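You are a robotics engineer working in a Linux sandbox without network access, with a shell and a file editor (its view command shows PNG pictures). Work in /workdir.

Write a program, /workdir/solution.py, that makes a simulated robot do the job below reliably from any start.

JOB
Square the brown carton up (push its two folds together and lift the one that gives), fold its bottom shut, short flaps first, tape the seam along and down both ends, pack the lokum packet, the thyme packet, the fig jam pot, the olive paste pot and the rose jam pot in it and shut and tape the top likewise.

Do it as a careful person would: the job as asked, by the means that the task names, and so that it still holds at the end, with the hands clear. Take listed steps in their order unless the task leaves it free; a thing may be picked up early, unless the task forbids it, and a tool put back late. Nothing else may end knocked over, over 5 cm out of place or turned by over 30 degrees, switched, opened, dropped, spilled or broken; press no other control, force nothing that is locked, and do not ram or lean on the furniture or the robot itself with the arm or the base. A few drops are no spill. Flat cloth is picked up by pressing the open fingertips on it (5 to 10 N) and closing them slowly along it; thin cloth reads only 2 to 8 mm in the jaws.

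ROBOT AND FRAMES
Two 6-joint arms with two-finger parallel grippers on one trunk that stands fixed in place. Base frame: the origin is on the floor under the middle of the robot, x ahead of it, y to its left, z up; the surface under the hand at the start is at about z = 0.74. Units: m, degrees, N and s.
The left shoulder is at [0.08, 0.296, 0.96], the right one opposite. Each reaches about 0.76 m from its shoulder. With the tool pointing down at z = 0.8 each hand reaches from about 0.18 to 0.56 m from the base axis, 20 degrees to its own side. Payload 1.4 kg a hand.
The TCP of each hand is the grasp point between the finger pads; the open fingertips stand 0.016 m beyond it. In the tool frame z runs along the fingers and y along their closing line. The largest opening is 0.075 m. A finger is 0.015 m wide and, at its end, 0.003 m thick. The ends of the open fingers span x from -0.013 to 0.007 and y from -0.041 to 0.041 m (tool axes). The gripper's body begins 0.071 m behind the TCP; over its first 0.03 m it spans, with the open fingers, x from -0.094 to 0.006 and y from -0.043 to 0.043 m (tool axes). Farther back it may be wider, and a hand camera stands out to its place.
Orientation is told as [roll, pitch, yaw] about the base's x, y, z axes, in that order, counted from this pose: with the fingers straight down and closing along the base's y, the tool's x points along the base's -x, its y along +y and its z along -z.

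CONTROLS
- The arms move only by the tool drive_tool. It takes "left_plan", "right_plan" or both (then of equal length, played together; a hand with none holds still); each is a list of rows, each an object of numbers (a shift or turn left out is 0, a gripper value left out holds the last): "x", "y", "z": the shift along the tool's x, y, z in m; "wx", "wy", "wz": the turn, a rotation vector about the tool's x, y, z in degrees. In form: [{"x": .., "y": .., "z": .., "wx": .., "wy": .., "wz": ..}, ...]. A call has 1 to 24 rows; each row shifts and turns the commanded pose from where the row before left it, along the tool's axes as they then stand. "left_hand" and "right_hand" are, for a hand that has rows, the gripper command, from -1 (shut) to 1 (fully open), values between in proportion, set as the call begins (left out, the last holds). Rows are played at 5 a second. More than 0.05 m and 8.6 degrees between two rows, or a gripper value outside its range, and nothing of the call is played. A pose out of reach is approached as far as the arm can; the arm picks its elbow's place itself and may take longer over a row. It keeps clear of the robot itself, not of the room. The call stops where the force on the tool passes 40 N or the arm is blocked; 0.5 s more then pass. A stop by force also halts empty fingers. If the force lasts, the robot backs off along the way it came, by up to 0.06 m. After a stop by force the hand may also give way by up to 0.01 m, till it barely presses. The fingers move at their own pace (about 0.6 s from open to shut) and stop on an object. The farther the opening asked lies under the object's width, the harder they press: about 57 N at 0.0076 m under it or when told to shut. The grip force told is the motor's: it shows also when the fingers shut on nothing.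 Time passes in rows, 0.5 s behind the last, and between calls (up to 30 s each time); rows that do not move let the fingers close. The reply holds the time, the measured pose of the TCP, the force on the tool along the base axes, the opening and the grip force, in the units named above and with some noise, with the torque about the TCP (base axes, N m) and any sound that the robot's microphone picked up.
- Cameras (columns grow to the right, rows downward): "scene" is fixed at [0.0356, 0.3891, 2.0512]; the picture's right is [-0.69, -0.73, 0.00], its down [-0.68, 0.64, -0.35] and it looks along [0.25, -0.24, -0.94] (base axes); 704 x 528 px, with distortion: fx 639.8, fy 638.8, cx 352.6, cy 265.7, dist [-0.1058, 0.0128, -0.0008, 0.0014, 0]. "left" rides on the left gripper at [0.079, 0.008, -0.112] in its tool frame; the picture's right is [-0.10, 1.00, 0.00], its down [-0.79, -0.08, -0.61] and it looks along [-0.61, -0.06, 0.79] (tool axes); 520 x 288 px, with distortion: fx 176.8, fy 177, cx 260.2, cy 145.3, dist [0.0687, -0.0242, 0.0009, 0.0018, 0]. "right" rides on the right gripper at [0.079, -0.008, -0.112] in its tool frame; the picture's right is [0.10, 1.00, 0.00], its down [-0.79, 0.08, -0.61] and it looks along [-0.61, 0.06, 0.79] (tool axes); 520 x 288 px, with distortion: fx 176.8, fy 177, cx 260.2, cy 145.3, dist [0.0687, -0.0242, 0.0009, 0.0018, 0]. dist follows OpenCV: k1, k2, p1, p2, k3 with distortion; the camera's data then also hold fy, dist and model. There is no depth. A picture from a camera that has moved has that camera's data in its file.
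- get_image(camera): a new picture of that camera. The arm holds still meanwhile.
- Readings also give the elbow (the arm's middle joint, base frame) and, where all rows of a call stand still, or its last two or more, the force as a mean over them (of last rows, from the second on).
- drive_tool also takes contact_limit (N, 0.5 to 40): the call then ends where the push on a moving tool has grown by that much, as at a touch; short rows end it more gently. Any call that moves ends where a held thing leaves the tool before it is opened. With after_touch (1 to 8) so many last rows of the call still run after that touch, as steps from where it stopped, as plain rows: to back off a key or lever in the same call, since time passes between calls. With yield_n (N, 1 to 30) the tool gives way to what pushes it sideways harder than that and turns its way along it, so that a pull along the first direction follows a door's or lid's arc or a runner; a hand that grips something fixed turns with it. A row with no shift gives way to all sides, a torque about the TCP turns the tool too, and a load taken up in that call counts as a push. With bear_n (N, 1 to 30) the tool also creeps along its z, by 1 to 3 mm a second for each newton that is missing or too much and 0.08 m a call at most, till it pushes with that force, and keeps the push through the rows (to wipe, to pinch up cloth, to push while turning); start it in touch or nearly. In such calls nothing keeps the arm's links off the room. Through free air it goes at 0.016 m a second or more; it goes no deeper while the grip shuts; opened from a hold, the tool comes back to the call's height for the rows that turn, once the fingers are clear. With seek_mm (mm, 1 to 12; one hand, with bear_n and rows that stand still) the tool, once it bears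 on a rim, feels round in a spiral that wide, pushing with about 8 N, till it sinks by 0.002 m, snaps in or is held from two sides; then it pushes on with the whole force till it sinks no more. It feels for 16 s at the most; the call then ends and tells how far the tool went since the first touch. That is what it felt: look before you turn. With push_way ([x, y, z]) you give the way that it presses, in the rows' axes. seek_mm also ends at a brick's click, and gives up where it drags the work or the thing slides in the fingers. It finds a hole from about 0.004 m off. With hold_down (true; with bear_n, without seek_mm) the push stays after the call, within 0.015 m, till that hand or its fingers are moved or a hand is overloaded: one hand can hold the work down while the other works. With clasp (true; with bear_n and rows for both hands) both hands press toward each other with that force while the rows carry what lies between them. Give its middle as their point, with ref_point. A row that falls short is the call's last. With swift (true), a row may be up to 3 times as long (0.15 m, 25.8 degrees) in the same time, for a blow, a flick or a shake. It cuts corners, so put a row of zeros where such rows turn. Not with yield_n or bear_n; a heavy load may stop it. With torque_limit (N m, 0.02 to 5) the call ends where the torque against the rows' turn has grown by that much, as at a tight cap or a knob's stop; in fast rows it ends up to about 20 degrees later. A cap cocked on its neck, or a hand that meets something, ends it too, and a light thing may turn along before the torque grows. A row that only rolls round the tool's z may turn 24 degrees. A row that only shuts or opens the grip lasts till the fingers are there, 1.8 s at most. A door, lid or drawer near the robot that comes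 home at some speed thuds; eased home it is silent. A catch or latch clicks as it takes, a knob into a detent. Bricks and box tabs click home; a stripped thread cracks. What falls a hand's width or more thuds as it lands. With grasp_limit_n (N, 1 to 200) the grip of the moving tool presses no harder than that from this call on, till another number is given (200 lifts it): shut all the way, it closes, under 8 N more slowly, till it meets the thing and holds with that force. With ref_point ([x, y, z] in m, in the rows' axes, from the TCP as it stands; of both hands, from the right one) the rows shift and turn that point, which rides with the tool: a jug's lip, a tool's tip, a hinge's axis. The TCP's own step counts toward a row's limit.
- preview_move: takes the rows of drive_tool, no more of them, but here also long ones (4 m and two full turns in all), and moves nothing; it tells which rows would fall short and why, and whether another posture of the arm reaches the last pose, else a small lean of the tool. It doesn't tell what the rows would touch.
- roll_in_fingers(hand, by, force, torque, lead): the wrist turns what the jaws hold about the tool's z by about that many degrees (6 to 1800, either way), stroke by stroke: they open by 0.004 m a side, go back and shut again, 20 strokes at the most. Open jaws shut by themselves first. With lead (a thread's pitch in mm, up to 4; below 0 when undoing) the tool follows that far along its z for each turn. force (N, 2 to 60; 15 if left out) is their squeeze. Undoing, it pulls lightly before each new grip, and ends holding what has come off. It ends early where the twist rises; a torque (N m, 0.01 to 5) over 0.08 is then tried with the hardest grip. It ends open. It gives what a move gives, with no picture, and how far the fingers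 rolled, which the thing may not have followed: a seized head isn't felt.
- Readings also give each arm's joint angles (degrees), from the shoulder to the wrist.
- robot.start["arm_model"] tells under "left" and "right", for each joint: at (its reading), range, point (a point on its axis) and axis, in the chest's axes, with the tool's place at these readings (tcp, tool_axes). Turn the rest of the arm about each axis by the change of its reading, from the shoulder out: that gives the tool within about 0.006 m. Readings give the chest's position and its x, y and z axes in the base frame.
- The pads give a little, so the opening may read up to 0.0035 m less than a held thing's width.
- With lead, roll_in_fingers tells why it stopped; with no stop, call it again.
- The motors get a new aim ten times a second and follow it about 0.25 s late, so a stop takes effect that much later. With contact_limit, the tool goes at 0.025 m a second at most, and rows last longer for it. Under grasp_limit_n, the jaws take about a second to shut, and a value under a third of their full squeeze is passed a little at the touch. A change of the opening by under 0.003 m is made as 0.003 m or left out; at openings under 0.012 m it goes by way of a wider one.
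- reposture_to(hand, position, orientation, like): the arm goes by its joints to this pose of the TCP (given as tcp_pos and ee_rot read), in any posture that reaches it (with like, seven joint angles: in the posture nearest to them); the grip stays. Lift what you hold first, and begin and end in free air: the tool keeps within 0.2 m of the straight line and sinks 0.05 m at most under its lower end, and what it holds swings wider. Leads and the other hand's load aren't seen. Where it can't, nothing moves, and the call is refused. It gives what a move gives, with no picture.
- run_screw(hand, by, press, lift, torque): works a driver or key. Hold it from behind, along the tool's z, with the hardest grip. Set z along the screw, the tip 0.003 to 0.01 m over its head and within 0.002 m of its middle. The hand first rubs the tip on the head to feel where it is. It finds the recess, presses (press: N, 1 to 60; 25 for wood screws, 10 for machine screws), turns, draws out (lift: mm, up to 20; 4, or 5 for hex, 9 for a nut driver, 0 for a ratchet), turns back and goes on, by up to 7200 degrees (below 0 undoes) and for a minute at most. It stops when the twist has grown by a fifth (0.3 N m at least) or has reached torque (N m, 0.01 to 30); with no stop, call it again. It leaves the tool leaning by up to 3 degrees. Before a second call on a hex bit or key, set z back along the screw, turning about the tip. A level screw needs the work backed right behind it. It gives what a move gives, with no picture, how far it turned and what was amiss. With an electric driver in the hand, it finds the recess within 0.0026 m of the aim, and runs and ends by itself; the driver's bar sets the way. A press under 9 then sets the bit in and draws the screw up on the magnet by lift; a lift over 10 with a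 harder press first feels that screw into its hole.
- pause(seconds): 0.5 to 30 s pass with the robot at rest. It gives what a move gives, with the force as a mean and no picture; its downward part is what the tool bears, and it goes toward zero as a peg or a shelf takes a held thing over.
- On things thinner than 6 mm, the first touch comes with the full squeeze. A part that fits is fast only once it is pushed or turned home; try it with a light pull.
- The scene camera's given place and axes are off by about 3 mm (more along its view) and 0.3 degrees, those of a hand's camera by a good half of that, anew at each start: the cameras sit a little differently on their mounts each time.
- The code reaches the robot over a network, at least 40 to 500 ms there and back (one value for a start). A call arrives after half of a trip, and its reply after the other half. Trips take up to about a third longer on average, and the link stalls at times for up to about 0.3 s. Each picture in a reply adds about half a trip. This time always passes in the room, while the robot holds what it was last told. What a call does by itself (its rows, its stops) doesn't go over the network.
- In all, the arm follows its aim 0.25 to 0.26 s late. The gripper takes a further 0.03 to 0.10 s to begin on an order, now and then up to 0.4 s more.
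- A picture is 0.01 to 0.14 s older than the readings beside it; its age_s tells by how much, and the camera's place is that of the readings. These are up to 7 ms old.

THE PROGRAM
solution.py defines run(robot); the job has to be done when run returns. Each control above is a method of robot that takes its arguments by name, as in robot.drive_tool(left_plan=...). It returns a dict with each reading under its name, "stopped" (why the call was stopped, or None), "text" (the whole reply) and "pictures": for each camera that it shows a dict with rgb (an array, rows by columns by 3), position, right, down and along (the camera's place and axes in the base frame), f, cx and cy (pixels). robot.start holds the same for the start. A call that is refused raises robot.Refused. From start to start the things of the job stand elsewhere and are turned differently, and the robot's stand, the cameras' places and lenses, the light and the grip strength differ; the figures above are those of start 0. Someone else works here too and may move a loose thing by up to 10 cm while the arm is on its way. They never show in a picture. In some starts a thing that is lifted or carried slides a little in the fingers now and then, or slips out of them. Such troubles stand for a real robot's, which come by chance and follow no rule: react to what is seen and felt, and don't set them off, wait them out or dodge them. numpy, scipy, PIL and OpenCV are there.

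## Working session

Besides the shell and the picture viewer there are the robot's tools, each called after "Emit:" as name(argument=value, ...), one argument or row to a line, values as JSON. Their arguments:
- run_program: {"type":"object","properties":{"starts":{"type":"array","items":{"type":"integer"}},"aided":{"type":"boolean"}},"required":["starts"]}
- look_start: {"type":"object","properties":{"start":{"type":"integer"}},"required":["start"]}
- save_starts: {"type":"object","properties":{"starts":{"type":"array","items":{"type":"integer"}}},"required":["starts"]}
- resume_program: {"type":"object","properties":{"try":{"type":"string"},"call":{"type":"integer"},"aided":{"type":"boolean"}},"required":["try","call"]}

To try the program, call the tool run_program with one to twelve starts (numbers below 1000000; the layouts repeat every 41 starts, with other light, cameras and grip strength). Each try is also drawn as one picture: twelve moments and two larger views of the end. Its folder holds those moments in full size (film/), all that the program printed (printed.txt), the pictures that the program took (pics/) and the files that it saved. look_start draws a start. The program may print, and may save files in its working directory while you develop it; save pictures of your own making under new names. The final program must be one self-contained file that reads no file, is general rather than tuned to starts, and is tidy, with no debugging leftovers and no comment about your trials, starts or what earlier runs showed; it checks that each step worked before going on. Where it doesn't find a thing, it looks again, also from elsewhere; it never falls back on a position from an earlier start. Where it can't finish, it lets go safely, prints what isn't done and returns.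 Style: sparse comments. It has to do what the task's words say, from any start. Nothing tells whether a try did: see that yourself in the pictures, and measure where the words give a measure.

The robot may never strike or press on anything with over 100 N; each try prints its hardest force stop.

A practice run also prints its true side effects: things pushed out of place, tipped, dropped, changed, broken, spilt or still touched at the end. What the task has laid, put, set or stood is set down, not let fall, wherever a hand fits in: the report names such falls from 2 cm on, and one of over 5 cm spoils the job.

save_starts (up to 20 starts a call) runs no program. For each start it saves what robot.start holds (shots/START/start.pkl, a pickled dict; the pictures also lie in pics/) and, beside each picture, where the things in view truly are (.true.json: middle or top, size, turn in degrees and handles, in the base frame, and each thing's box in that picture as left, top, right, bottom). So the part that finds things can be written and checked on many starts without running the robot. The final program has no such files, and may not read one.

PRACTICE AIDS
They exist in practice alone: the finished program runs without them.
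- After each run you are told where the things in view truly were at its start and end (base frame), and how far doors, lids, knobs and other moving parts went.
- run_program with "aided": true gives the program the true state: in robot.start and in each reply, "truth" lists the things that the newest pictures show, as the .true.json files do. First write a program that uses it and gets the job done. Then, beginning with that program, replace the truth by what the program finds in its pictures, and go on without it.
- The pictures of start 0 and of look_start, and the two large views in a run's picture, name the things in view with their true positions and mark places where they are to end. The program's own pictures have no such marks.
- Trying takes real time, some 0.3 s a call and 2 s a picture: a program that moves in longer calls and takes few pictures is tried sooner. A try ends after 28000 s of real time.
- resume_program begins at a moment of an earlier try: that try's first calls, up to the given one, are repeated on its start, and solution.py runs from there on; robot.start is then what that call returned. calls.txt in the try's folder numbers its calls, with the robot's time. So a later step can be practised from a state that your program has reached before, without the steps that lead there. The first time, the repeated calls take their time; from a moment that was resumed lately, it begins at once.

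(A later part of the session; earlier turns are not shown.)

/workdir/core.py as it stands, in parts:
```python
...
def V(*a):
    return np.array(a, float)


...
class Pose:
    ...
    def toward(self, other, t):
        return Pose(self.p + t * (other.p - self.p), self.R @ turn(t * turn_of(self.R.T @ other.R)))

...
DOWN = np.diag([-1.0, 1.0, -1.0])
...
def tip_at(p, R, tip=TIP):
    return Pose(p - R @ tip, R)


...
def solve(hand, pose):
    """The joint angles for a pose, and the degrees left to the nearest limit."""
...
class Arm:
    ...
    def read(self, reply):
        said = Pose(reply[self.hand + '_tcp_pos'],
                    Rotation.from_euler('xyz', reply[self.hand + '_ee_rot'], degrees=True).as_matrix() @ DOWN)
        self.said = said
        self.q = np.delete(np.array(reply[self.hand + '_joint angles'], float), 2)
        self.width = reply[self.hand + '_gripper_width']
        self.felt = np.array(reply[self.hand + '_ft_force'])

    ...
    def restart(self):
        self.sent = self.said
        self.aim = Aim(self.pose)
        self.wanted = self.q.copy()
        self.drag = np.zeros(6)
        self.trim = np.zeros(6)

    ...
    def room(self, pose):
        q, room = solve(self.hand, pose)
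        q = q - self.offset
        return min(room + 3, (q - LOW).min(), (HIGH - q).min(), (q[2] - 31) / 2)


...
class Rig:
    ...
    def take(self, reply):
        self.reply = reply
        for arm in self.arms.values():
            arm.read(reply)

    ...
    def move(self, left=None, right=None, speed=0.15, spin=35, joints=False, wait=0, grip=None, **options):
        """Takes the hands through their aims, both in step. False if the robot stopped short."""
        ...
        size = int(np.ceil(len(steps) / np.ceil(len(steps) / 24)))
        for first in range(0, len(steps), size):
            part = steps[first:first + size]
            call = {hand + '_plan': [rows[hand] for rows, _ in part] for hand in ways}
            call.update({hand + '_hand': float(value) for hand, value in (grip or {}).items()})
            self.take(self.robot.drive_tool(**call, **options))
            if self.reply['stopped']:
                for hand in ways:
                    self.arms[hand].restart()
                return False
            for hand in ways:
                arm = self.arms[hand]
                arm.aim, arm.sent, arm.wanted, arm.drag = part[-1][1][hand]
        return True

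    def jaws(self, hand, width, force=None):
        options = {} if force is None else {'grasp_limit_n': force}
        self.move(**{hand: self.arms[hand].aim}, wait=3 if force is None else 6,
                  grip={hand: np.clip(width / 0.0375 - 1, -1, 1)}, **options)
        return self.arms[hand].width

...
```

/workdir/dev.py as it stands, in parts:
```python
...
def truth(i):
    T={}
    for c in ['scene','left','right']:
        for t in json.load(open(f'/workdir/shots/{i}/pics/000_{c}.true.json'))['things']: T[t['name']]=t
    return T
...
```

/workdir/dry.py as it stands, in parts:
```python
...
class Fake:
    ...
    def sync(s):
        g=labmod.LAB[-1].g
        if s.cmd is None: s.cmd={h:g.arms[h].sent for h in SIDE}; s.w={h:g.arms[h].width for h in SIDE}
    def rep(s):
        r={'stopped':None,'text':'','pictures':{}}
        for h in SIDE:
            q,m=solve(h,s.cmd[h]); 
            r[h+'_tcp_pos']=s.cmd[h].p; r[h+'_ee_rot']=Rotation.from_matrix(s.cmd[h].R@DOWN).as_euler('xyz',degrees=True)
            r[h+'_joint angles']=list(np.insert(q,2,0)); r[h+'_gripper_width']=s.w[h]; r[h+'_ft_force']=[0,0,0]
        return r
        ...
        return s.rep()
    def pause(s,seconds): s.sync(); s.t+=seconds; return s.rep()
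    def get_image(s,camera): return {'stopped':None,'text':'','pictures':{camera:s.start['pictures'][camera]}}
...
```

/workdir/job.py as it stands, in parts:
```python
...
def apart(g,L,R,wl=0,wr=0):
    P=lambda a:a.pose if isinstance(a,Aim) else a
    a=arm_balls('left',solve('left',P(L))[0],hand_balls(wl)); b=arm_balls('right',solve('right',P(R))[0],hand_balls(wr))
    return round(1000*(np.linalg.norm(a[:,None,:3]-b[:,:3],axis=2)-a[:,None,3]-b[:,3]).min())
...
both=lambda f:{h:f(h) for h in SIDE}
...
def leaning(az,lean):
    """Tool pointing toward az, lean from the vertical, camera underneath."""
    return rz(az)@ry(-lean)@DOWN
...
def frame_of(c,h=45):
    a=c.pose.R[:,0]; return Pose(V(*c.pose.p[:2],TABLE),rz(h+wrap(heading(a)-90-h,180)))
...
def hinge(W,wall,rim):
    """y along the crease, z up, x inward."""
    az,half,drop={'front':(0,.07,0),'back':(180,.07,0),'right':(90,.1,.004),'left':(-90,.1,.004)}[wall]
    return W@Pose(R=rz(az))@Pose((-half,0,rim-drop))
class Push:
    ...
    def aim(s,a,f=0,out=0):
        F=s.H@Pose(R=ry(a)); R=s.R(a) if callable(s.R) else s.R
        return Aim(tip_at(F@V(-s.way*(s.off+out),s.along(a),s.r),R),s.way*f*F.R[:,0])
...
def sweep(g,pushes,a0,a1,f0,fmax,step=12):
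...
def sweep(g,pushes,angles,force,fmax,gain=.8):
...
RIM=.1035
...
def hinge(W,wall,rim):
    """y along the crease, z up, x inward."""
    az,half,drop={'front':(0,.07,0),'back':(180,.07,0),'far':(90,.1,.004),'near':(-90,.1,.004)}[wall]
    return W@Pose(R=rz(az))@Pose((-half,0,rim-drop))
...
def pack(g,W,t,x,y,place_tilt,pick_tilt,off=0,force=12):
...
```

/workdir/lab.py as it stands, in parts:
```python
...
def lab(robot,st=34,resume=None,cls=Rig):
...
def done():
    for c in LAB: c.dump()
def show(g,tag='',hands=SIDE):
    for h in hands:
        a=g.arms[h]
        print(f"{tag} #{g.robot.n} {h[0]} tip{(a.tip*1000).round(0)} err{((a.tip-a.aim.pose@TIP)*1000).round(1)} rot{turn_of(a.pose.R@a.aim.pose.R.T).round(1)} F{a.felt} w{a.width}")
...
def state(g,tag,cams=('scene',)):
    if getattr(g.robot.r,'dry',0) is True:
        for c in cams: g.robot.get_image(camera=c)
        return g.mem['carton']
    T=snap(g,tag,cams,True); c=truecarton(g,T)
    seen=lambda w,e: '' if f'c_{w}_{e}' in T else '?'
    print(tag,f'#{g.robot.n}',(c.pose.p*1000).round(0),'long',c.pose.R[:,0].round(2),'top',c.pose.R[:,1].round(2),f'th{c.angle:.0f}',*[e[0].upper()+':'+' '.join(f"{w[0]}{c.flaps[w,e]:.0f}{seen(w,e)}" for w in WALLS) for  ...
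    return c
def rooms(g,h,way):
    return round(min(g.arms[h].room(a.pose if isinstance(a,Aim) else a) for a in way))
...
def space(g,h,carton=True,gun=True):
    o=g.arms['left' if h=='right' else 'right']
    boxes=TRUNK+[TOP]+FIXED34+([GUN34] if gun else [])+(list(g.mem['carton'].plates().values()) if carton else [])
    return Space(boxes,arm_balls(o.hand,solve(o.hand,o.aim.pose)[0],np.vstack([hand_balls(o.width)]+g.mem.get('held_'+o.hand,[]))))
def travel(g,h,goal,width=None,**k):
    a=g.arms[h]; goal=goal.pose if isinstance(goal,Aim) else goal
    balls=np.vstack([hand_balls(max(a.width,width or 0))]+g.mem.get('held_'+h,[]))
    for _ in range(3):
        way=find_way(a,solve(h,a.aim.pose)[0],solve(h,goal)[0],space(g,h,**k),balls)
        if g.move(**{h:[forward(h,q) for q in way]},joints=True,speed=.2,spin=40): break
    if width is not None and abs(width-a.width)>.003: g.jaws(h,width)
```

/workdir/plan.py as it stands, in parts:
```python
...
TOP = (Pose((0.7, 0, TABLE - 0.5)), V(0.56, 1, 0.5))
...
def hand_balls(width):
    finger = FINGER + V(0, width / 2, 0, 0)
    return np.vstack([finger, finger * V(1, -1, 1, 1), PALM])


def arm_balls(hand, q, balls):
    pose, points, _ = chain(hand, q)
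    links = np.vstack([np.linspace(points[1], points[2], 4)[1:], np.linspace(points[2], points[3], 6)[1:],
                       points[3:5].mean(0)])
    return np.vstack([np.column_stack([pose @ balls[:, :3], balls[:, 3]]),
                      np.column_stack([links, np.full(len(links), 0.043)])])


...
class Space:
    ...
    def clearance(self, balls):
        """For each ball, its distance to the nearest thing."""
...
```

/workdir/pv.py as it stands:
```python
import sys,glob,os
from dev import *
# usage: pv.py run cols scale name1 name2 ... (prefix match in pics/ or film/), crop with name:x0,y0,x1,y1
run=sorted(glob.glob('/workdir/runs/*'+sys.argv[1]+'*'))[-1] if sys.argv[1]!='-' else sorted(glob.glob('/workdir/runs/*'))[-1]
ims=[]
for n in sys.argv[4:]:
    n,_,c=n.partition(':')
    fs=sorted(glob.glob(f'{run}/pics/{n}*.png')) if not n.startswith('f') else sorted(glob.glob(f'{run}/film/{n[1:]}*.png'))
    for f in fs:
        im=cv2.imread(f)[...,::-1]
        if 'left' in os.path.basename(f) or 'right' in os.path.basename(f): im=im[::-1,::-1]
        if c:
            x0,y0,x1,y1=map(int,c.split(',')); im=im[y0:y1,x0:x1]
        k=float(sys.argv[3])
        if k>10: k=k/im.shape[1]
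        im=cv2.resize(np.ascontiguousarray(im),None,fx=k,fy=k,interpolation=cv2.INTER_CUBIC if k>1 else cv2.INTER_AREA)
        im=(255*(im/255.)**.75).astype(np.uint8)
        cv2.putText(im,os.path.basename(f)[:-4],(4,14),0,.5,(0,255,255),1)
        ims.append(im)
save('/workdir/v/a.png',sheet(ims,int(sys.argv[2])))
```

View /workdir/v/b.png

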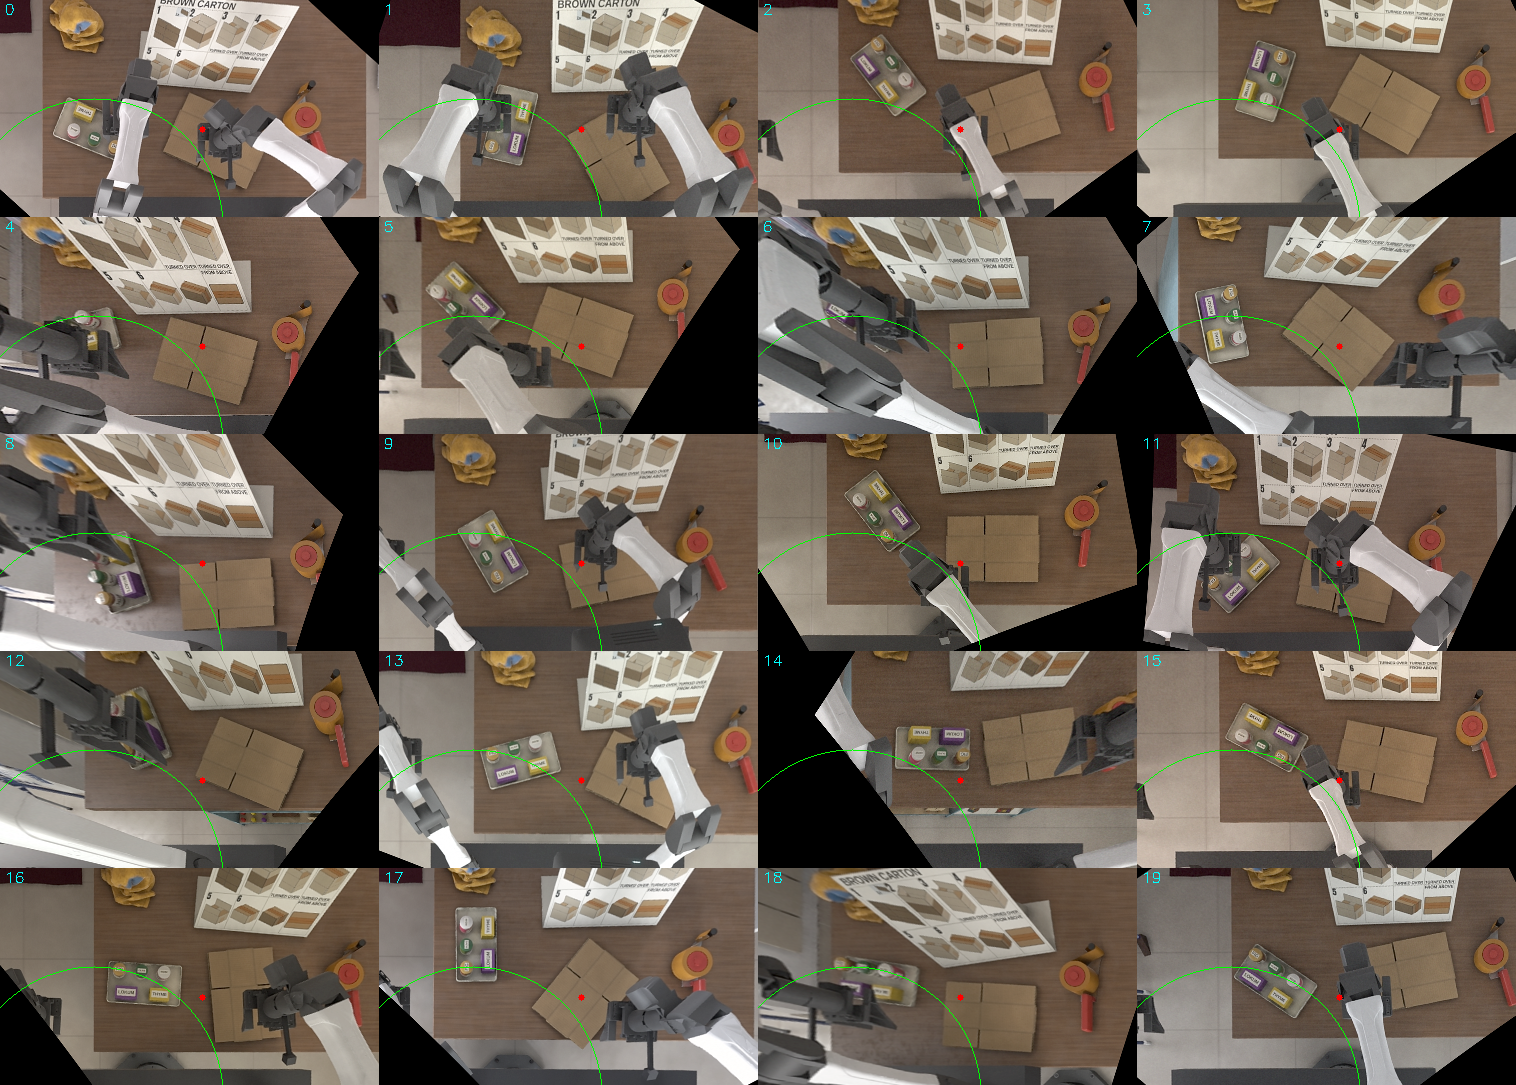

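View /workdir/v/a.png

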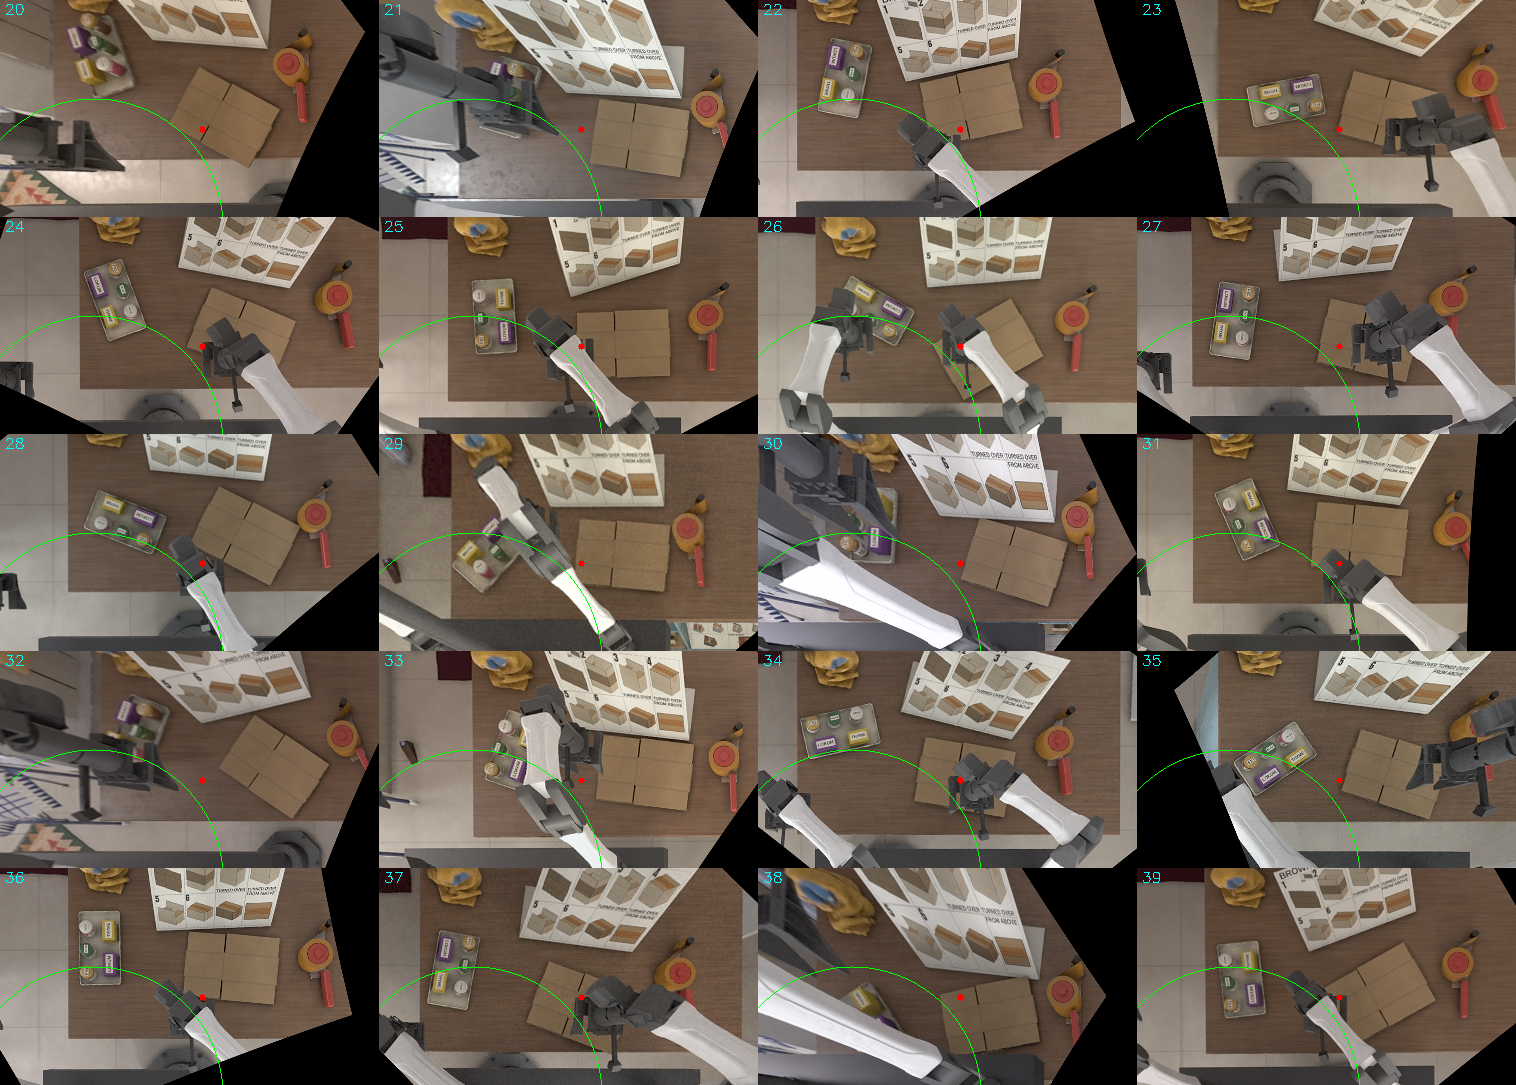

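```bash
cd /workdir
cat >> job.py <<'E'
def shift(g,h,W,goal,rim,wall):
    ways=[W.toward(goal,t) for t in np.linspace(0,1,4)]
    def grip(F,plan,out=0):
        along,lean,flip=plan; R=rx(lean)@rz(90*flip)@DOWN
        return hinge(F,wall,rim)@tip_at(V(.002,along,FLAP-.025),R)@Pose((0,0,-out))
    score=lambda p:min(g.arms[h].room(P) for P in [grip(W,p,.04),grip(goal,p,.04)]+[grip(F,p) for F in ways])-.1*abs(p[1])-100*abs(p[0])
    plan=max(((a,l,f) for a in (-.04,0,.04) for l in range(-40,41,10) for f in (1,-1)),key=score); print('shift',plan,score(plan))
    travel(g,h,grip(W,plan,.04),.04,gun=False); g.move(**{h:grip(W,plan)},speed=.08); w=g.jaws(h,0,30)
    g.move(**{h:[grip(F,plan) for F in ways[1:]]},speed=.08,spin=25); show(g,'',[h])
    g.jaws(h,.02); g.move(**{h:grip(goal,plan,.04)})
    if getattr(g.robot.r,'dry',0) is True: c=g.mem['carton']; c.pose=goal@W.inv()@c.pose
    return state(g,'sh')
def splay(g,W,to=-70):
    R=lambda az,t0,t1:lambda a:W.R@leaning(az,np.interp(-a,(0,70),(t0,t1)))
    P=dict(left=Push(hinge(W,'near',RIM),R(-90,8,0),r=.056,way=-1,off=.007),right=Push(hinge(W,'far',RIM),R(-30,12,25),r=.056,way=-1,off=.004))
    print('rooms',[rooms(g,h,[p.aim(a) for a in (0,-35,to)]+[p.aim(0,0,.012).pose+.04*Z]) for h,p in P.items()],apart(g,*[p.aim(0,0,.012) for p in P.values()]))
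    for h,p in P.items(): g.jaws(h,0); travel(g,h,p.aim(0,0,.012).pose+.04*Z,gun=False)
    g.move(**both(lambda h:[P[h].aim(0,0,.012),P[h].aim(0)]),speed=.07); state(g,'p0')
    sweep(g,P,range(-10,to-1,-15),lambda a:np.interp(-a,(0,20,70),(0,3,4)),7); state(g,'p1'); g.robot.pause(seconds=6)
    g.move(**both(lambda h:[P[h].aim(to+15),P[h].aim(-25),P[h].aim(-25).pose+.04*Z]),speed=.1)
    return state(g,'p2')
E
cat > solution.py <<'E'
import sys
sys.path.insert(0,'/workdir')
from job import *
import dev
def run(robot):
    g=lab(robot,resume=('050',285)); c=g.mem['carton']; W=frame_of(c)
    travel(g,'left',Pose((.3,.25,.95),leaning(0,20)),gun=False)
    c=shift(g,'right',W,Pose((.365,-.045,TABLE),rz(42)),RIM,'front')
    c=splay(g,frame_of(c)); W=frame_of(c); T=dev.truth(34)
    travel(g,'right',Pose((.3,-.35,.98),leaning(0,20)),gun=False)
    for n,a in (('rose jam pot',(.028,-.068,28,32)),('olive paste pot',(-.028,-.068,28,30)),('fig jam pot',(0,-.02,12,28)),('thyme packet',(.028,.045,3,15,.018)),('lokum packet',(-.028,.045,3,5,.02))):
        pack(g,W,T[n],*a); W=frame_of(state(g,'n'+n[:3]))
    done()
E
time python dry.py | grep -v '^ *#' | grep -v '^ -'
```

```text
shift (0, -10, -1) 20.59677914170794
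rooms [24, 24] 41
rose jam pot rooms [21, 15, 13, 16, 25, 24, 26]
   held []
   left []
olive paste pot rooms [21, 17, 14, 16, 25, 24, 26]
   held []
   left []
fig jam pot rooms [20, 16, 13, 16, 16, 18, 21]
   held []
   left []
thyme packet rooms [8, 10, 5, 17, 22, 21, 23]
   held []
   left []
lokum packet rooms [12, 14, 11, 18, 22, 20, 22]
   held []
   left []
dry time 167.69999999999993
real	0m1.057s
user	0m1.148s
sys	0m0.085s
```

Emit:
resume_program(
  try="050_start34",
  call=285,
  aided=true,
)

```text
start 34: the program ran to its end; ended at 734 s after 108 calls; force stops 0; side effects: none; picture: runs/051_start34/film.png
truly, at the start (base frame, m): brown carton middle [0.444, -0.048, 0.742], turned -100.0 degrees; lokum packet middle [0.545, 0.395, 0.759], turned -77.0 degrees; brown carton inside top [0.4, -0.04, 0.813], turned -100.0 degrees; thyme packet middle [0.571, 0.278, 0.761], turned -77.0 degrees; fig jam pot middle [0.614, 0.441, 0.765], turned -77.0 degrees; olive paste pot middle [0.632, 0.363, 0.765], turned -77.0 degrees; rose jam pot middle [0.649, 0.285, 0.765], turned -77.0 degrees; brown carton left bottom flap middle [0.368, -0.004, 0.748], turned to 0.0 degrees (shut 90.0, open 0.0); brown carton front bottom flap middle [0.359, -0.033, 0.742], turned to 0.0 degrees (shut 90.0, open 0.0); brown carton back bottom flap middle [0.334, -0.171, 0.751], turned to 0.0 degrees (shut 90.0, open 0.0); brown carton left wall middle [0.449, -0.019, 0.748], turned to 2.0 degrees (shut 90.0, open 0.0); brown carton back wall middle [0.419, -0.186, 0.751], turned to 178.0 degrees (shut 90.0, open 0.0); brown carton left top flap middle [0.53, -0.033, 0.748], turned to 0.0 degrees (shut 90.0, open 0.0); brown carton front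 top flap middle [0.529, -0.063, 0.742], turned to 0.0 degrees (shut 90.0, open 0.0); brown carton back top flap middle [0.504, -0.201, 0.751], turned to 0.0 degrees (shut 90.0, open 0.0)
truly, at the end (base frame, m): brown carton middle [0.381, 0.026, 0.792], turned 69.0 degrees; lokum packet middle [0.551, 0.39, 0.759], turned -86.0 degrees; thyme packet middle [0.571, 0.278, 0.761], turned -77.0 degrees; olive paste pot middle [0.404, -0.06, 0.769], turned -167.0 degrees; rose jam pot middle [0.649, 0.285, 0.765], turned -77.0 degrees; brown carton front top flap middle [0.377, 0.028, 0.878], turned to -6.8 degrees (shut 90.0, open 0.0); brown carton right top flap middle [0.486, 0.099, 0.875], turned to -1.5 degrees (shut 90.0, open 0.0); brown carton back top flap middle [0.508, -0.016, 0.877], turned to 16.5 degrees (shut 90.0, open 0.0); brown carton right wall middle [0.486, 0.098, 0.792], turned to 87.2 degrees (shut 90.0, open 0.0); brown carton left top flap middle [0.413, -0.092, 0.875], turned to -1.1 degrees (shut 90.0, open 0.0); brown carton back wall middle [0.518, -0.019, 0.792], turned to 92.8 degrees (shut 90.0, open 0.0); brown carton right bottom flap middle [0.475, 0.065, 0.746], turned to 89.9 degrees (shut 90.0, open 0.0); brown carton back bottom flap middle [0.484, -0.007, 0.742], turned to 90.2 degrees (shut 90.0, open 0.0); brown carton left wall middle [0.413, -0.092, 0.792], turned to 87.2 degrees (shut 90.0, open 0.0); brown carton left bottom flap middle [0.424, -0.058, 0.746], turned to 89.9 degrees (shut 90.0, open 0.0); carton leaflet middle [0.714, -0.11, 0.873], turned -104.0 degrees
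truly, parts that move: brown carton left bottom flap turns from 90 (shut) to 0 (open) degrees: 0 at the start, 0 to 92.5 on the way, 89.9 at the end; brown carton front bottom flap turns from 90 (shut) to 0 (open) degrees: 0 at the start, 0 to 90.3 on the way, 90.2 at the end; brown carton back bottom flap turns from 90 (shut) to 0 (open) degrees: 0 at the start, 0 to 90.4 on the way, 90.2 at the end; brown carton left wall turns from 90 (shut) to 0 (open) degrees: 2 at the start, 2 to 87.2 on the way, 87.2 at the end; brown carton back wall turns from 90 (shut) to 0 (open) degrees: 178 at the start, 92.8 to 178 on the way, 92.8 at the end; brown carton left top flap turns from 90 (shut) to 0 (open) degrees: 0 at the start, -4.7 to 0 on the way, -1.1 at the end; brown carton front top flap turns from 90 (shut) to 0 (open) degrees: 0 at the start, -12.6 to 4.6 on the way, -6.8 at the end; brown carton back top flap turns from 90 (shut) to 0 (open) degrees: 0 at the start, -1.2 to 21.8 on the way, 16.5 at the end
2. -79. 841.] err[33.8 52.6 61.1] rot[ 0.7 -2.8  4.8] F[-1.9  0.4 17.9] w0.0441
   held [('oli', [96.0, -53.0, 91.0], 20)]
   left []
nros #326 [394. -82. 792.] long [-0.92  0.38  0.  ] top [ 0. -0.  1.] th87 B:f90? r90 b90 l92? T:f-7 r-2 b-1 l-0 
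olive paste pot rooms [21, 17, 14, -7, 14, 15, 18]
 #331 l tip[605. 444. 775.] err[-32.5  80.3   7.8] rot[ 0.  -0.9  9. ] F[-2.1  0.1  1.6] w0.0441
 #338 l tip[498. -86. 800.] err[48.6 51.7 20. ] rot[-2.8 -3.3  7.1] F[ 4.  -2.2  3.4] w0.0444
   held [('fig', [35.0, -92.0, 52.0], 50), ('oli', [-45.0, 23.0, 29.0], 0)]
   left [('oli', [-43.0, 26.0, 29.0], 0)]
noli #345 [383. -45. 792.] long [0.19 0.98 0.  ] top [-0.  0.  1.] th87 B:f90 r90 b90 l92? T:f-7 r0 b21 l-1 
fig jam pot rooms [20, 16, 13, 8, 13, 16, 19]
 #350 l tip[576. 519. 769.] err[-42.4  76.8   2.5] rot[-0.6 -0.5  8. ] F[-2.2 -0.8  1.2] w0.0
 #355 l tip[408. -39. 816.] err[29.6 27.6 38.2] rot[-5.4 -1.9  5.5] F[ 1.7 -2.   9.9] w0.0
   held [('lok', [78.0, 462.0, 19.0], 0), ('oli', [23.0, -14.0, 31.0], 5)]
   left [('lok', [78.0, 462.0, 19.0], 0), ('oli', [23.0, -12.0, 29.0], 0)]
nfig #361 [449.   2. 792.] long [ 0.36  0.93 -0.  ] top [-0.  0.  1.] th87 B:f90 r90? b90? l90 T:f-7 r-1 b16 l-1 
thyme packet rooms [8, 10, 5, -7, 9, 21, 24]
 #366 l tip[551. 330. 761.] err[-24.9  72.4   3.2] rot[0.2 0.6 8.5] F[-2.1  1.2  0.6] w0.0
 #371 l tip[500.  77. 780.] err[13.3 61.2 10.9] rot[-0.3 -0.5  7.7] F[0.1 0.1 2. ] w0.0
   held [('lok', [-53.0, 401.0, 19.0], 0), ('thy', [13.0, 301.0, 21.0], 0), ('fig', [95.0, -41.0, 22.0], 90), ('ros', [83.0, 336.0, 25.0], 0), ('oli', [-20.0, -76.0, 29.0], 0)]
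   left [('lok', [-53.0, 401.0, 19.0], 0), ('thy', [13.0, 301.0, 21.0], 0), ('oli', [-19.0, -74.0, 29.0], 0), ('ros', [83.0, 336.0, 25.0], 0)]
nthy #377 [449.   3. 792.] long [ 0.36  0.93 -0.  ] top [-0.  0.  1.] th87 B:f90? r90 b90 l90 T:f-7 r-2 b16 l-1 
lokum packet rooms [12, 14, 11, -7, 10, 2, 3]
 #382 l tip[512. 446. 757.] err[-38.   71.1   3.7] rot[0.7 0.2 9.2] F[-3.   0.7  1.2] w0.001
 #387 l tip[439.  92. 776.] err[ 9.1 54.5 11.1] rot[-0.4 -0.6  7.7] F[-4.3  2.   1.9] w0.001
   held [('lok', [-44.0, 397.0, 19.0], 0), ('thy', [15.0, 300.0, 21.0], 0), ('oli', [-20.0, -75.0, 29.0], 0), ('ros', [85.0, 335.0, 25.0], 0)]
   left [('lok', [-44.0, 397.0, 19.0], 0), ('thy', [15.0, 300.0, 21.0], 0), ('oli', [-20.0, -75.0, 29.0], 0), ('ros', [85.0, 335.0, 25.0], 0)]
nlok #393 [449.   3. 792.] long [ 0.36  0.93 -0.  ] top [-0.  0.  1.] th87 B:f90? r90 b90 l90 T:f-7 r-2 b16 l-1
```

```bash
cd /workdir; head -30 runs/051*/printed.txt | cut -c1-220; sed -n 284,300p runs/051*/calls.txt | cut -c1-200
```

```text
shift (0, -10, -1) 20.59677914170794
 #291 r tip[313. -92. 891.] err[-1.9 -1.9  1.6] rot[-0.4 -0.4 -0.2] F[5.6 1.1 2.8] w0.0028
sh #294 [369. -52. 792.] long [-0.66  0.75  0.  ] top [-0. -0.  1.] th87 B:f90 r90 b90? l92? T:f0 r0 b-0 l-0 
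rooms [23, 24] 41
  TXT# 296 left hand out of reach, approached as far as the arm can: row 9 (row 9: the arm would meet the other arm; short by 0.023 m and 4.0 degrees)
  TXT# 298 right hand out of reach, approached as far as the arm can: row 1 (row 1: the arm would meet the other arm; short by 0.013 m and 8.0 degrees)
p0 #300 [369. -52. 792.] long [-0.66  0.75 -0.  ] top [-0.  0.  1.] th87 B:f90 r90 b90? l92? T:f5 r-2 b-0 l-0 
 -10l e[-32.  40.  14.] f[ 2. -6. -5.] -10r e[125.  76.   2.] f[-23. -10. -11.]
 -25l e[-7. 14. 10.] f[ 0. -8. -8.] -25r e[132.  97. -35.] f[-33. -15. -10.]
 -40l e[ 6. 14.  7.] f[-2. -7. -8.] -40r e[130. 119. -76.] f[-39. -17.  -2.]
 -55l e[11. 14. -2.] f[-4. -7. -7.] -55r e[  72.  136. -104.] f[-34. -17.  10.]
 -70l e[ 8. 14. -8.] f[-5. -7. -4.] -70r e[  47.  142. -119.] f[-37. -19.  21.]
p1 #306 [379. -97. 826.] long [-0.55  0.84  0.  ] top [-0.55 -0.36  0.76] th87 B:f90 r90? b90 l92 T:f-7 r1 b0 l-0 
p2 #309 [ 346. -100.  792.] long [-0.69  0.72  0.  ] top [-0. -0.  1.] th87 B:f90 r90 b90? l92? T:f-7 r1 b0 l-0 
  TXT# 310 right hand out of reach, approached as far as the arm can: row 4 (row 4: joint 6 at its end (1 is at the shoulder); short by 0.029 m and 1.0 degrees)
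rose jam pot rooms [21, 15, 13, 7, 19, 15, 18]
 #315 l tip[629. 368. 774.] err[-25.4  83.1   6.6] rot[ 0.4 -0.4  8.1] F[-4.1  1.1  0.6] w0.0437
 #320 l tip[452. -79. 841.] err[33.8 52.6 61.1] rot[ 0.7 -2.8  4.8] F[-1.9  0.4 17.9] w0.0441
   held [('oli', [96.0, -53.0, 91.0], 20)]
   left []
nros #326 [394. -82. 792.] long [-0.92  0.38  0.  ] top [ 0. -0.  1.] th87 B:f90? r90 b90 l92? T:f-7 r-2 b-1 l-0 
olive paste pot rooms [21, 17, 14, -7, 14, 15, 18]
 #331 l tip[605. 444. 775.] err[-32.5  80.3   7.8] rot[ 0.  -0.9  9. ] F[-2.1  0.1  1.6] w0.0441
 #338 l tip[498. -86. 800.] err[48.6 51.7 20. ] rot[-2.8 -3.3  7.1] F[ 4.  -2.2  3.4] w0.0444
   held [('fig', [35.0, -92.0, 52.0], 50), ('oli', [-45.0, 23.0, 29.0], 0)]
   left [('oli', [-43.0, 26.0, 29.0], 0)]
noli #345 [383. -45. 792.] long [0.19 0.98 0.  ] top [-0.  0.  1.] th87 B:f90 r90 b90 l92? T:f-7 r0 b21 l-1 
fig jam pot rooms [20, 16, 13, 8, 13, 16, 19]
 #350 l tip[576. 519. 769.] err[-42.4  76.8   2.5] rot[-0.6 -0.5  8. ] F[-2.2 -0.8  1.2] w0.0
 #355 l tip[408. -39. 816.] err[29.6 27.6 38.2] rot[-5.4 -1.9  5.5] F[ 1.7 -2.   9.9] w0.0
284 534.0 s drive_tool
285 534.1 s get_image
286 538.5 s drive_tool
287 543.8 s drive_tool
288 545.5 s drive_tool
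289 546.7 s drive_tool
290 550.3 s drive_tool
291 552.1 s drive_tool
292 553.6 s drive_tool
293 554.6 s drive_tool
294 554.7 s get_image
295 556.1 s drive_tool
296 558.5 s drive_tool
297 560.5 s drive_tool
298 561.3 s drive_tool
299 562.7 s drive_tool
300 562.7 s get_image
```

```bash
cd /workdir
python - <<'E'
s=open('core.py').read()
s=s.replace("""                    self.arms[hand].restart()
                return False
""","""                    self.arms[hand].restart()
                return False
            if 'out of reach' in self.reply['text']:
                for hand in ways:
                    self.anchor(hand)
                return False
""")
s=s.replace("""    def jaws(self""","""    def anchor(self, hand):
        \"\"\"Makes the motors' aim known again.\"\"\"
        arm = self.arms[hand]
        pose = arm.said
        rot = Rotation.from_matrix(pose.R @ DOWN).as_euler('xyz', degrees=True)
        self.take(self.robot.reposture_to(hand=hand, position=pose.p.tolist(), orientation=rot.tolist(),
                                          like=np.insert(arm.q, 2, 0).tolist()))
        arm.restart()
        arm.sent = pose

    def jaws(self""")
open('core.py','w').write(s)
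s=open('lab.py').read()
s=s.replace("""    for _ in range(3):
        way=find_way""","""    o=g.arms['left' if h=='right' else 'right']
    gap=lambda P:Space([TOP],arm_balls(o.hand,solve(o.hand,P)[0],hand_balls(o.width))).clearance(arm_balls(h,solve(h,goal)[0],balls)*V(1,1,1,1)+V(0,0,0,0))
    if min((np.linalg.norm(b[:3]-arm_balls(o.hand,solve(o.hand,o.aim.pose)[0],hand_balls(o.width))[:,:3],axis=1)-b[3]-arm_balls(o.hand,solve(o.hand,o.aim.pose)[0],hand_balls(o.width))[:,3]).min() for b in arm_balls(h,solve(h,goal)[0],balls))<.02: print('   NEAR OTHER ARM',h)
    for _ in range(3):
        way=find_way""")
open('lab.py','w').write(s)
s=open('dry.py').read()
s=s.replace("    def pause(","    def reposture_to(s,**a): s.sync(); return s.rep()\n    def pause(")
open('dry.py','w').write(s)
E
cat > solution.py <<'E'
import sys
sys.path.insert(0,'/workdir')
from job import *
import dev
def run(robot):
    g=lab(robot,resume=('051',294)); c=g.mem['carton']; W=frame_of(c)
    travel(g,'right',Pose((.33,-.25,.97),leaning(20,15)),gun=False)
    g.anchor('right'); show(g); g.move(right=Pose((.33,-.24,.97),leaning(20,15))); show(g)
    c=splay(g,frame_of(c)); W=frame_of(c); T=dev.truth(34)
    travel(g,'right',Pose((.3,-.35,.98),leaning(0,20)),gun=False)
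    for n,a in (('rose jam pot',(.028,-.068,28,32)),('olive paste pot',(-.028,-.068,28,30)),('fig jam pot',(0,-.02,12,28)),('thyme packet',(.028,.045,3,15,.018)),('lokum packet',(-.028,.045,3,5,.02))):
        pack(g,W,T[n],*a); W=frame_of(state(g,'n'+n[:3]))
    done()
E
time python dry.py | grep -v '^ *#' | grep -v '^ -'
```

```text
rooms [23, 24] 41
rose jam pot rooms [21, 15, 13, 14, 24, 22, 24]
   held []
   left []
olive paste pot rooms [21, 17, 14, 14, 24, 22, 24]
   held []
   left []
fig jam pot rooms [20, 16, 13, 14, 14, 16, 19]
   held []
   left []
thyme packet rooms [8, 10, 5, 16, 20, 19, 21]
   held []
   left []
lokum packet rooms [12, 14, 11, 16, 21, 19, 21]
   held []
   left []
dry time 153.09999999999994
real	0m1.120s
user	0m1.135s
sys	0m0.106s
```

Emit:
resume_program(
  try="051_start34",
  call=294,
  aided=true,
)

```text
start 34: the program ran to its end; ended at 718 s after 100 calls; force stops 0; side effects: thyme packet was let fall 2 cm into its place; picture: runs/052_start34/film.png
truly, at the start (base frame, m): brown carton middle [0.444, -0.048, 0.742], turned -100.0 degrees; lokum packet middle [0.545, 0.395, 0.759], turned -77.0 degrees; brown carton inside top [0.4, -0.04, 0.813], turned -100.0 degrees; thyme packet middle [0.571, 0.278, 0.761], turned -77.0 degrees; fig jam pot middle [0.614, 0.441, 0.765], turned -77.0 degrees; olive paste pot middle [0.632, 0.363, 0.765], turned -77.0 degrees; rose jam pot middle [0.649, 0.285, 0.765], turned -77.0 degrees; brown carton left bottom flap middle [0.368, -0.004, 0.748], turned to 0.0 degrees (shut 90.0, open 0.0); brown carton front bottom flap middle [0.359, -0.033, 0.742], turned to 0.0 degrees (shut 90.0, open 0.0); brown carton back bottom flap middle [0.334, -0.171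, 0.751], turned to 0.0 degrees (shut 90.0, open 0.0); brown carton left wall middle [0.449, -0.019, 0.748], turned to 2.0 degrees (shut 90.0, open 0.0); brown carton back wall middle [0.419, -0.186, 0.751], turned to 178.0 degrees (shut 90.0, open 0.0); brown carton left top flap middle [0.53, -0.033, 0.748], turned to 0.0 degrees (shut 90.0, open 0.0); brown carton front top flap middle [0.529, -0.063, 0.742], turned to 0.0 degrees (shut 90.0, open 0.0); brown carton back top flap middle [0.504, -0.201, 0.751], turned to 0.0 degrees (shut 90.0, open 0.0)
truly, at the end (base frame, m): brown carton middle [0.315, -0.1, 0.792], turned 131.0 degrees; lokum packet middle [0.314, -0.021, 0.78], turned -45.0 degrees; thyme packet middle [0.359, 0.015, 0.764], turned -38.0 degrees; fig jam pot middle [0.37, -0.054, 0.765], turned -147.0 degrees; olive paste pot middle [0.372, -0.117, 0.769], turned -128.0 degrees; rose jam pot middle [0.434, -0.067, 0.769], turned -141.0 degrees; brown carton back top flap middle [0.419, 0.001, 0.879], turned to -1.5 degrees (shut 90.0, open 0.0); brown carton front top flap middle [0.315, -0.1, 0.879], turned to 0.1 degrees (shut 90.0, open 0.0); brown carton left top flap middle [0.45, -0.143, 0.867], turned to -39.9 degrees (shut 90.0, open 0.0); brown carton right top flap middle [0.284, 0.042, 0.867], turned to -37.9 degrees (shut 90.0, open 0.0); brown carton back wall middle [0.419, 0.0, 0.792], turned to 92.8 degrees (shut 90.0, open 0.0); brown carton left wall middle [0.434, -0.126, 0.792], turned to 87.2 degrees (shut 90.0, open 0.0); brown carton right wall middle [0.3, 0.026, 0.792], turned to 87.2 degrees (shut 90.0, open 0.0); brown carton left bottom flap middle [0.41, -0.101, 0.746], turned to 89.9 degrees (shut 90.0, open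 0.0); brown carton back bottom flap middle [0.392, -0.024, 0.742], turned to 90.2 degrees (shut 90.0, open 0.0); brown carton front bottom flap middle [0.342, -0.076, 0.742], turned to 90.2 degrees (shut 90.0, open 0.0)
truly, parts that move: brown carton left bottom flap turns from 90 (shut) to 0 (open) degrees: 0 at the start, 0 to 92.4 on the way, 89.9 at the end; brown carton front bottom flap turns from 90 (shut) to 0 (open) degrees: 0 at the start, 0 to 90.3 on the way, 90.2 at the end; brown carton back bottom flap turns from 90 (shut) to 0 (open) degrees: 0 at the start, 0 to 90.3 on the way, 90.2 at the end; brown carton left wall turns from 90 (shut) to 0 (open) degrees: 2 at the start, 2 to 87.2 on the way, 87.2 at the end; brown carton back wall turns from 90 (shut) to 0 (open) degrees: 178 at the start, 92.8 to 178 on the way, 92.8 at the end; brown carton left top flap turns from 90 (shut) to 0 (open) degrees: 0 at the start, -70.7 to 0 on the way, -39.9 at the end; brown carton front top flap turns from 90 (shut) to 0 (open) degrees: 0 at the start, 0 to 0.7 on the way, 0.1 at the end; brown carton back top flap turns from 90 (shut) to 0 (open) degrees: 0 at the start, -1.5 to 0 on the way, -1.5 at the end
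s #329 [366. -50. 792.] long [-0.66  0.75 -0.  ] top [-0.  0.  1.] th87 B:f90 r90? b90? l90 T:f0 r-38 b-0 l-40 
olive paste pot rooms [21, 17, 14, 15, 24, 23, 25]
 #334 l tip[642. 363. 767.] err[ 4.7 -0.6 -0.1] rot[ 0.2 -0.7  0.2] F[3.4 1.2 2.9] w0.0434
 #339 l tip[ 389. -124.  779.] err[-1.7 -0.1 -0.1] rot[ 0.4 -0.2 -0.1] F[ 0.1 -1.3  1.5] w0.0434
   held [('oli', [-31.0, -54.0, 33.0], 14), ('ros', [38.0, -57.0, 29.0], 0)]
   left [('oli', [-36.0, -54.0, 29.0], 0), ('ros', [39.0, -57.0, 29.0], 0)]
noli #345 [367. -50. 792.] long [-0.66  0.75 -0.  ] top [-0.  0.  1.] th87 B:f90 r90? b90? l90 T:f0 r-38 b-0 l-40 
fig jam pot rooms [20, 16, 13, 15, 15, 17, 19]
 #350 l tip[624. 447. 769.] err[5.  4.4 2.4] rot[ 0.8 -0.7  0.1] F[ 0.4 -0.1  1.9] w0.0444
 #356 l tip[381. -70. 779.] err[ 0.3 -3.   0.6] rot[-0.8 -0.   0.2] F[-1.   0.1  0. ] w0.0444
   held [('fig', [1.0, -13.0, 33.0], 17), ('oli', [-37.0, -53.0, 29.0], 0), ('ros', [39.0, -57.0, 29.0], 0)]
   left [('fig', [1.0, -4.0, 25.0], 0), ('oli', [-40.0, -54.0, 29.0], 0), ('ros', [39.0, -57.0, 29.0], 0)]
nfig #362 [367. -50. 792.] long [-0.66  0.75 -0.  ] top [-0.  0.  1.] th87 B:f90 r90? b90? l90 T:f0 r-38 b-0 l-40 
thyme packet rooms [8, 10, 5, 16, 21, 19, 22]
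 #367 l tip[577. 258. 754.] err[ 1.2 -0.  -3.1] rot[0.1 0.1 0.1] F[2.8 0.1 0.6] w0.0437
 #372 l tip[373. -10. 784.] err[ 0.9  0.  15. ] rot[-0.1 -0.1  0. ] F[ 2.6 -3.4  9.1] w0.0437
   held [('thy', [33.0, 52.0, 52.0], 19), ('fig', [1.0, -4.0, 25.0], 0), ('oli', [-40.0, -54.0, 29.0], 0), ('ros', [39.0, -57.0, 29.0], 0)]
   left [('thy', [38.0, 54.0, 24.0], 0), ('fig', [-1.0, -4.0, 25.0], 0), ('oli', [-40.0, -54.0, 29.0], 0), ('ros', [39.0, -57.0, 29.0], 0)]
nthy #378 [367. -50. 792.] long [-0.66  0.75 -0.  ] top [-0.  0.  1.] th87 B:f90? r90? b90 l90 T:f0 r-38 b-2 l-40 
lokum packet rooms [12, 14, 11, 17, 21, 19, 21]
 #383 l tip[548. 375. 750.] err[-1.3  0.8 -2.8] rot[ 0.5  0.2 -0. ] F[ 0.7 -0.3  1.2] w0.0462
 #388 l tip[325. -44. 794.] err[-2.5  7.4 28.8] rot[0.8 0.5 0.5] F[-0.1  2.  11.1] w0.0458
   held [('lok', [-24.0, 57.0, 58.0], 17), ('thy', [37.0, 54.0, 24.0], 0), ('fig', [-1.0, -4.0, 25.0], 0), ('oli', [-40.0, -54.0, 29.0], 0), ('ros', [39.0, -57.0, 29.0], 0)]
   left [('lok', [-21.0, 57.0, 40.0], 30), ('thy', [37.0, 54.0, 24.0], 0), ('fig', [-0.0, -5.0, 25.0], 0), ('oli', [-40.0, -54.0, 29.0], 0), ('ros', [39.0, -57.0, 29.0], 0)]
nlok #394 [367. -50. 792.] long [-0.66  0.75 -0.  ] top [-0.  0.  1.] th87 B:f90 r90? b90 l90 T:f0 r-38 b-2 l-40
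```

```bash
cd /workdir; head -22 runs/052*/printed.txt | cut -c1-200; python pv.py 052 3 500 slthy_scene:200,80,520,380 sllok_scene:200,80,520,380 snlok:200,80,520,380 sklok_left sllok_left smlok_left
```

```text
 #296 l tip[308. 251. 936.] err[-0.2  1.2  0.5] rot[0.1 0.  0.2] F[ 2.4 -0.8  1.3] w0.0
 #296 r tip[ 333. -251.  956.] err[0. 0. 0.] rot[0. 0. 0.] F[-1.9  0.1 -0.9] w0.0199
 #297 l tip[308. 251. 936.] err[-0.2  1.2  0.5] rot[0.1 0.  0.2] F[ 1.4 -0.8  0.3] w0.0
 #297 r tip[ 336. -238.  953.] err[-1.1 -0.2 -2.7] rot[-0.1  0.6 -0.2] F[-4.6 -1.3 -2.6] w0.0199
rooms [23, 24] 41
p0 #303 [368. -52. 793.] long [-0.66  0.75  0.  ] top [ 0. -0.  1.] th87 B:f90? r90 b90 l92 T:f0 r-2 b-0 l-1 
 -10l e[ 1. -1. -2.] f[-2.  0.  1.] -10r e[-0.  0.  1.] f[-2. -0. -0.]
 -25l e[ 7. -1.  0.] f[-4.  0. -0.] -25r e[ 1.  0. -0.] f[-3. -0. -0.]
 -40l e[ 6. -0. -4.] f[-5.  0.  0.] -40r e[-1. -1. -0.] f[-3.  0. -0.]
 -55l e[ 1. -1. -4.] f[-5.  1.  1.] -55r e[ 1. -1. -1.] f[-4.  0. -0.]
 -70l e[-1. -1. -4.] f[-4.  1.  2.] -70r e[-0. -2. -1.] f[-4.  0.  0.]
p1 #309 [366. -50. 792.] long [-0.66  0.75  0.  ] top [-0. -0.  1.] th87 B:f90 r90 b90? l92 T:f0 r-67 b-0 l-70 
p2 #312 [365. -50. 792.] long [-0.66  0.75 -0.  ] top [-0. -0.  1.] th87 B:f90? r90 b90 l92 T:f0 r-38 b-0 l-40 
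rose jam pot rooms [21, 15, 13, 15, 24, 23, 25]
 #318 l tip[656. 285. 769.] err[ 2.2 -0.1  2.3] rot[ 0.4 -0.3 -0.1] F[-3.1  0.3  1.1] w0.0434
 #323 l tip[434. -85. 781.] err[-1.3 -0.2  1.6] rot[-0.3  0.4 -0.3] F[-1.1  1.2  2.3] w0.0434
   held [('ros', [36.0, -58.0, 33.0], 15)]
   left [('ros', [40.0, -57.0, 29.0], 0)]
nros #329 [366. -50. 792.] long [-0.66  0.75 -0.  ] top [-0.  0.  1.] th87 B:f90 r90? b90? l90 T:f0 r-38 b-0 l-40 
olive paste pot rooms [21, 17, 14, 15, 24, 23, 25]
 #334 l tip[642. 363. 767.] err[ 4.7 -0.6 -0.1] rot[ 0.2 -0.7  0.2] F[3.4 1.2 2.9] w0.0434
 #339 l tip[ 389. -124.  779.] err[-1.7 -0.1 -0.1] rot[ 0.4 -0.2 -0.1] F[ 0.1 -1.3  1.5] w0.0434
```

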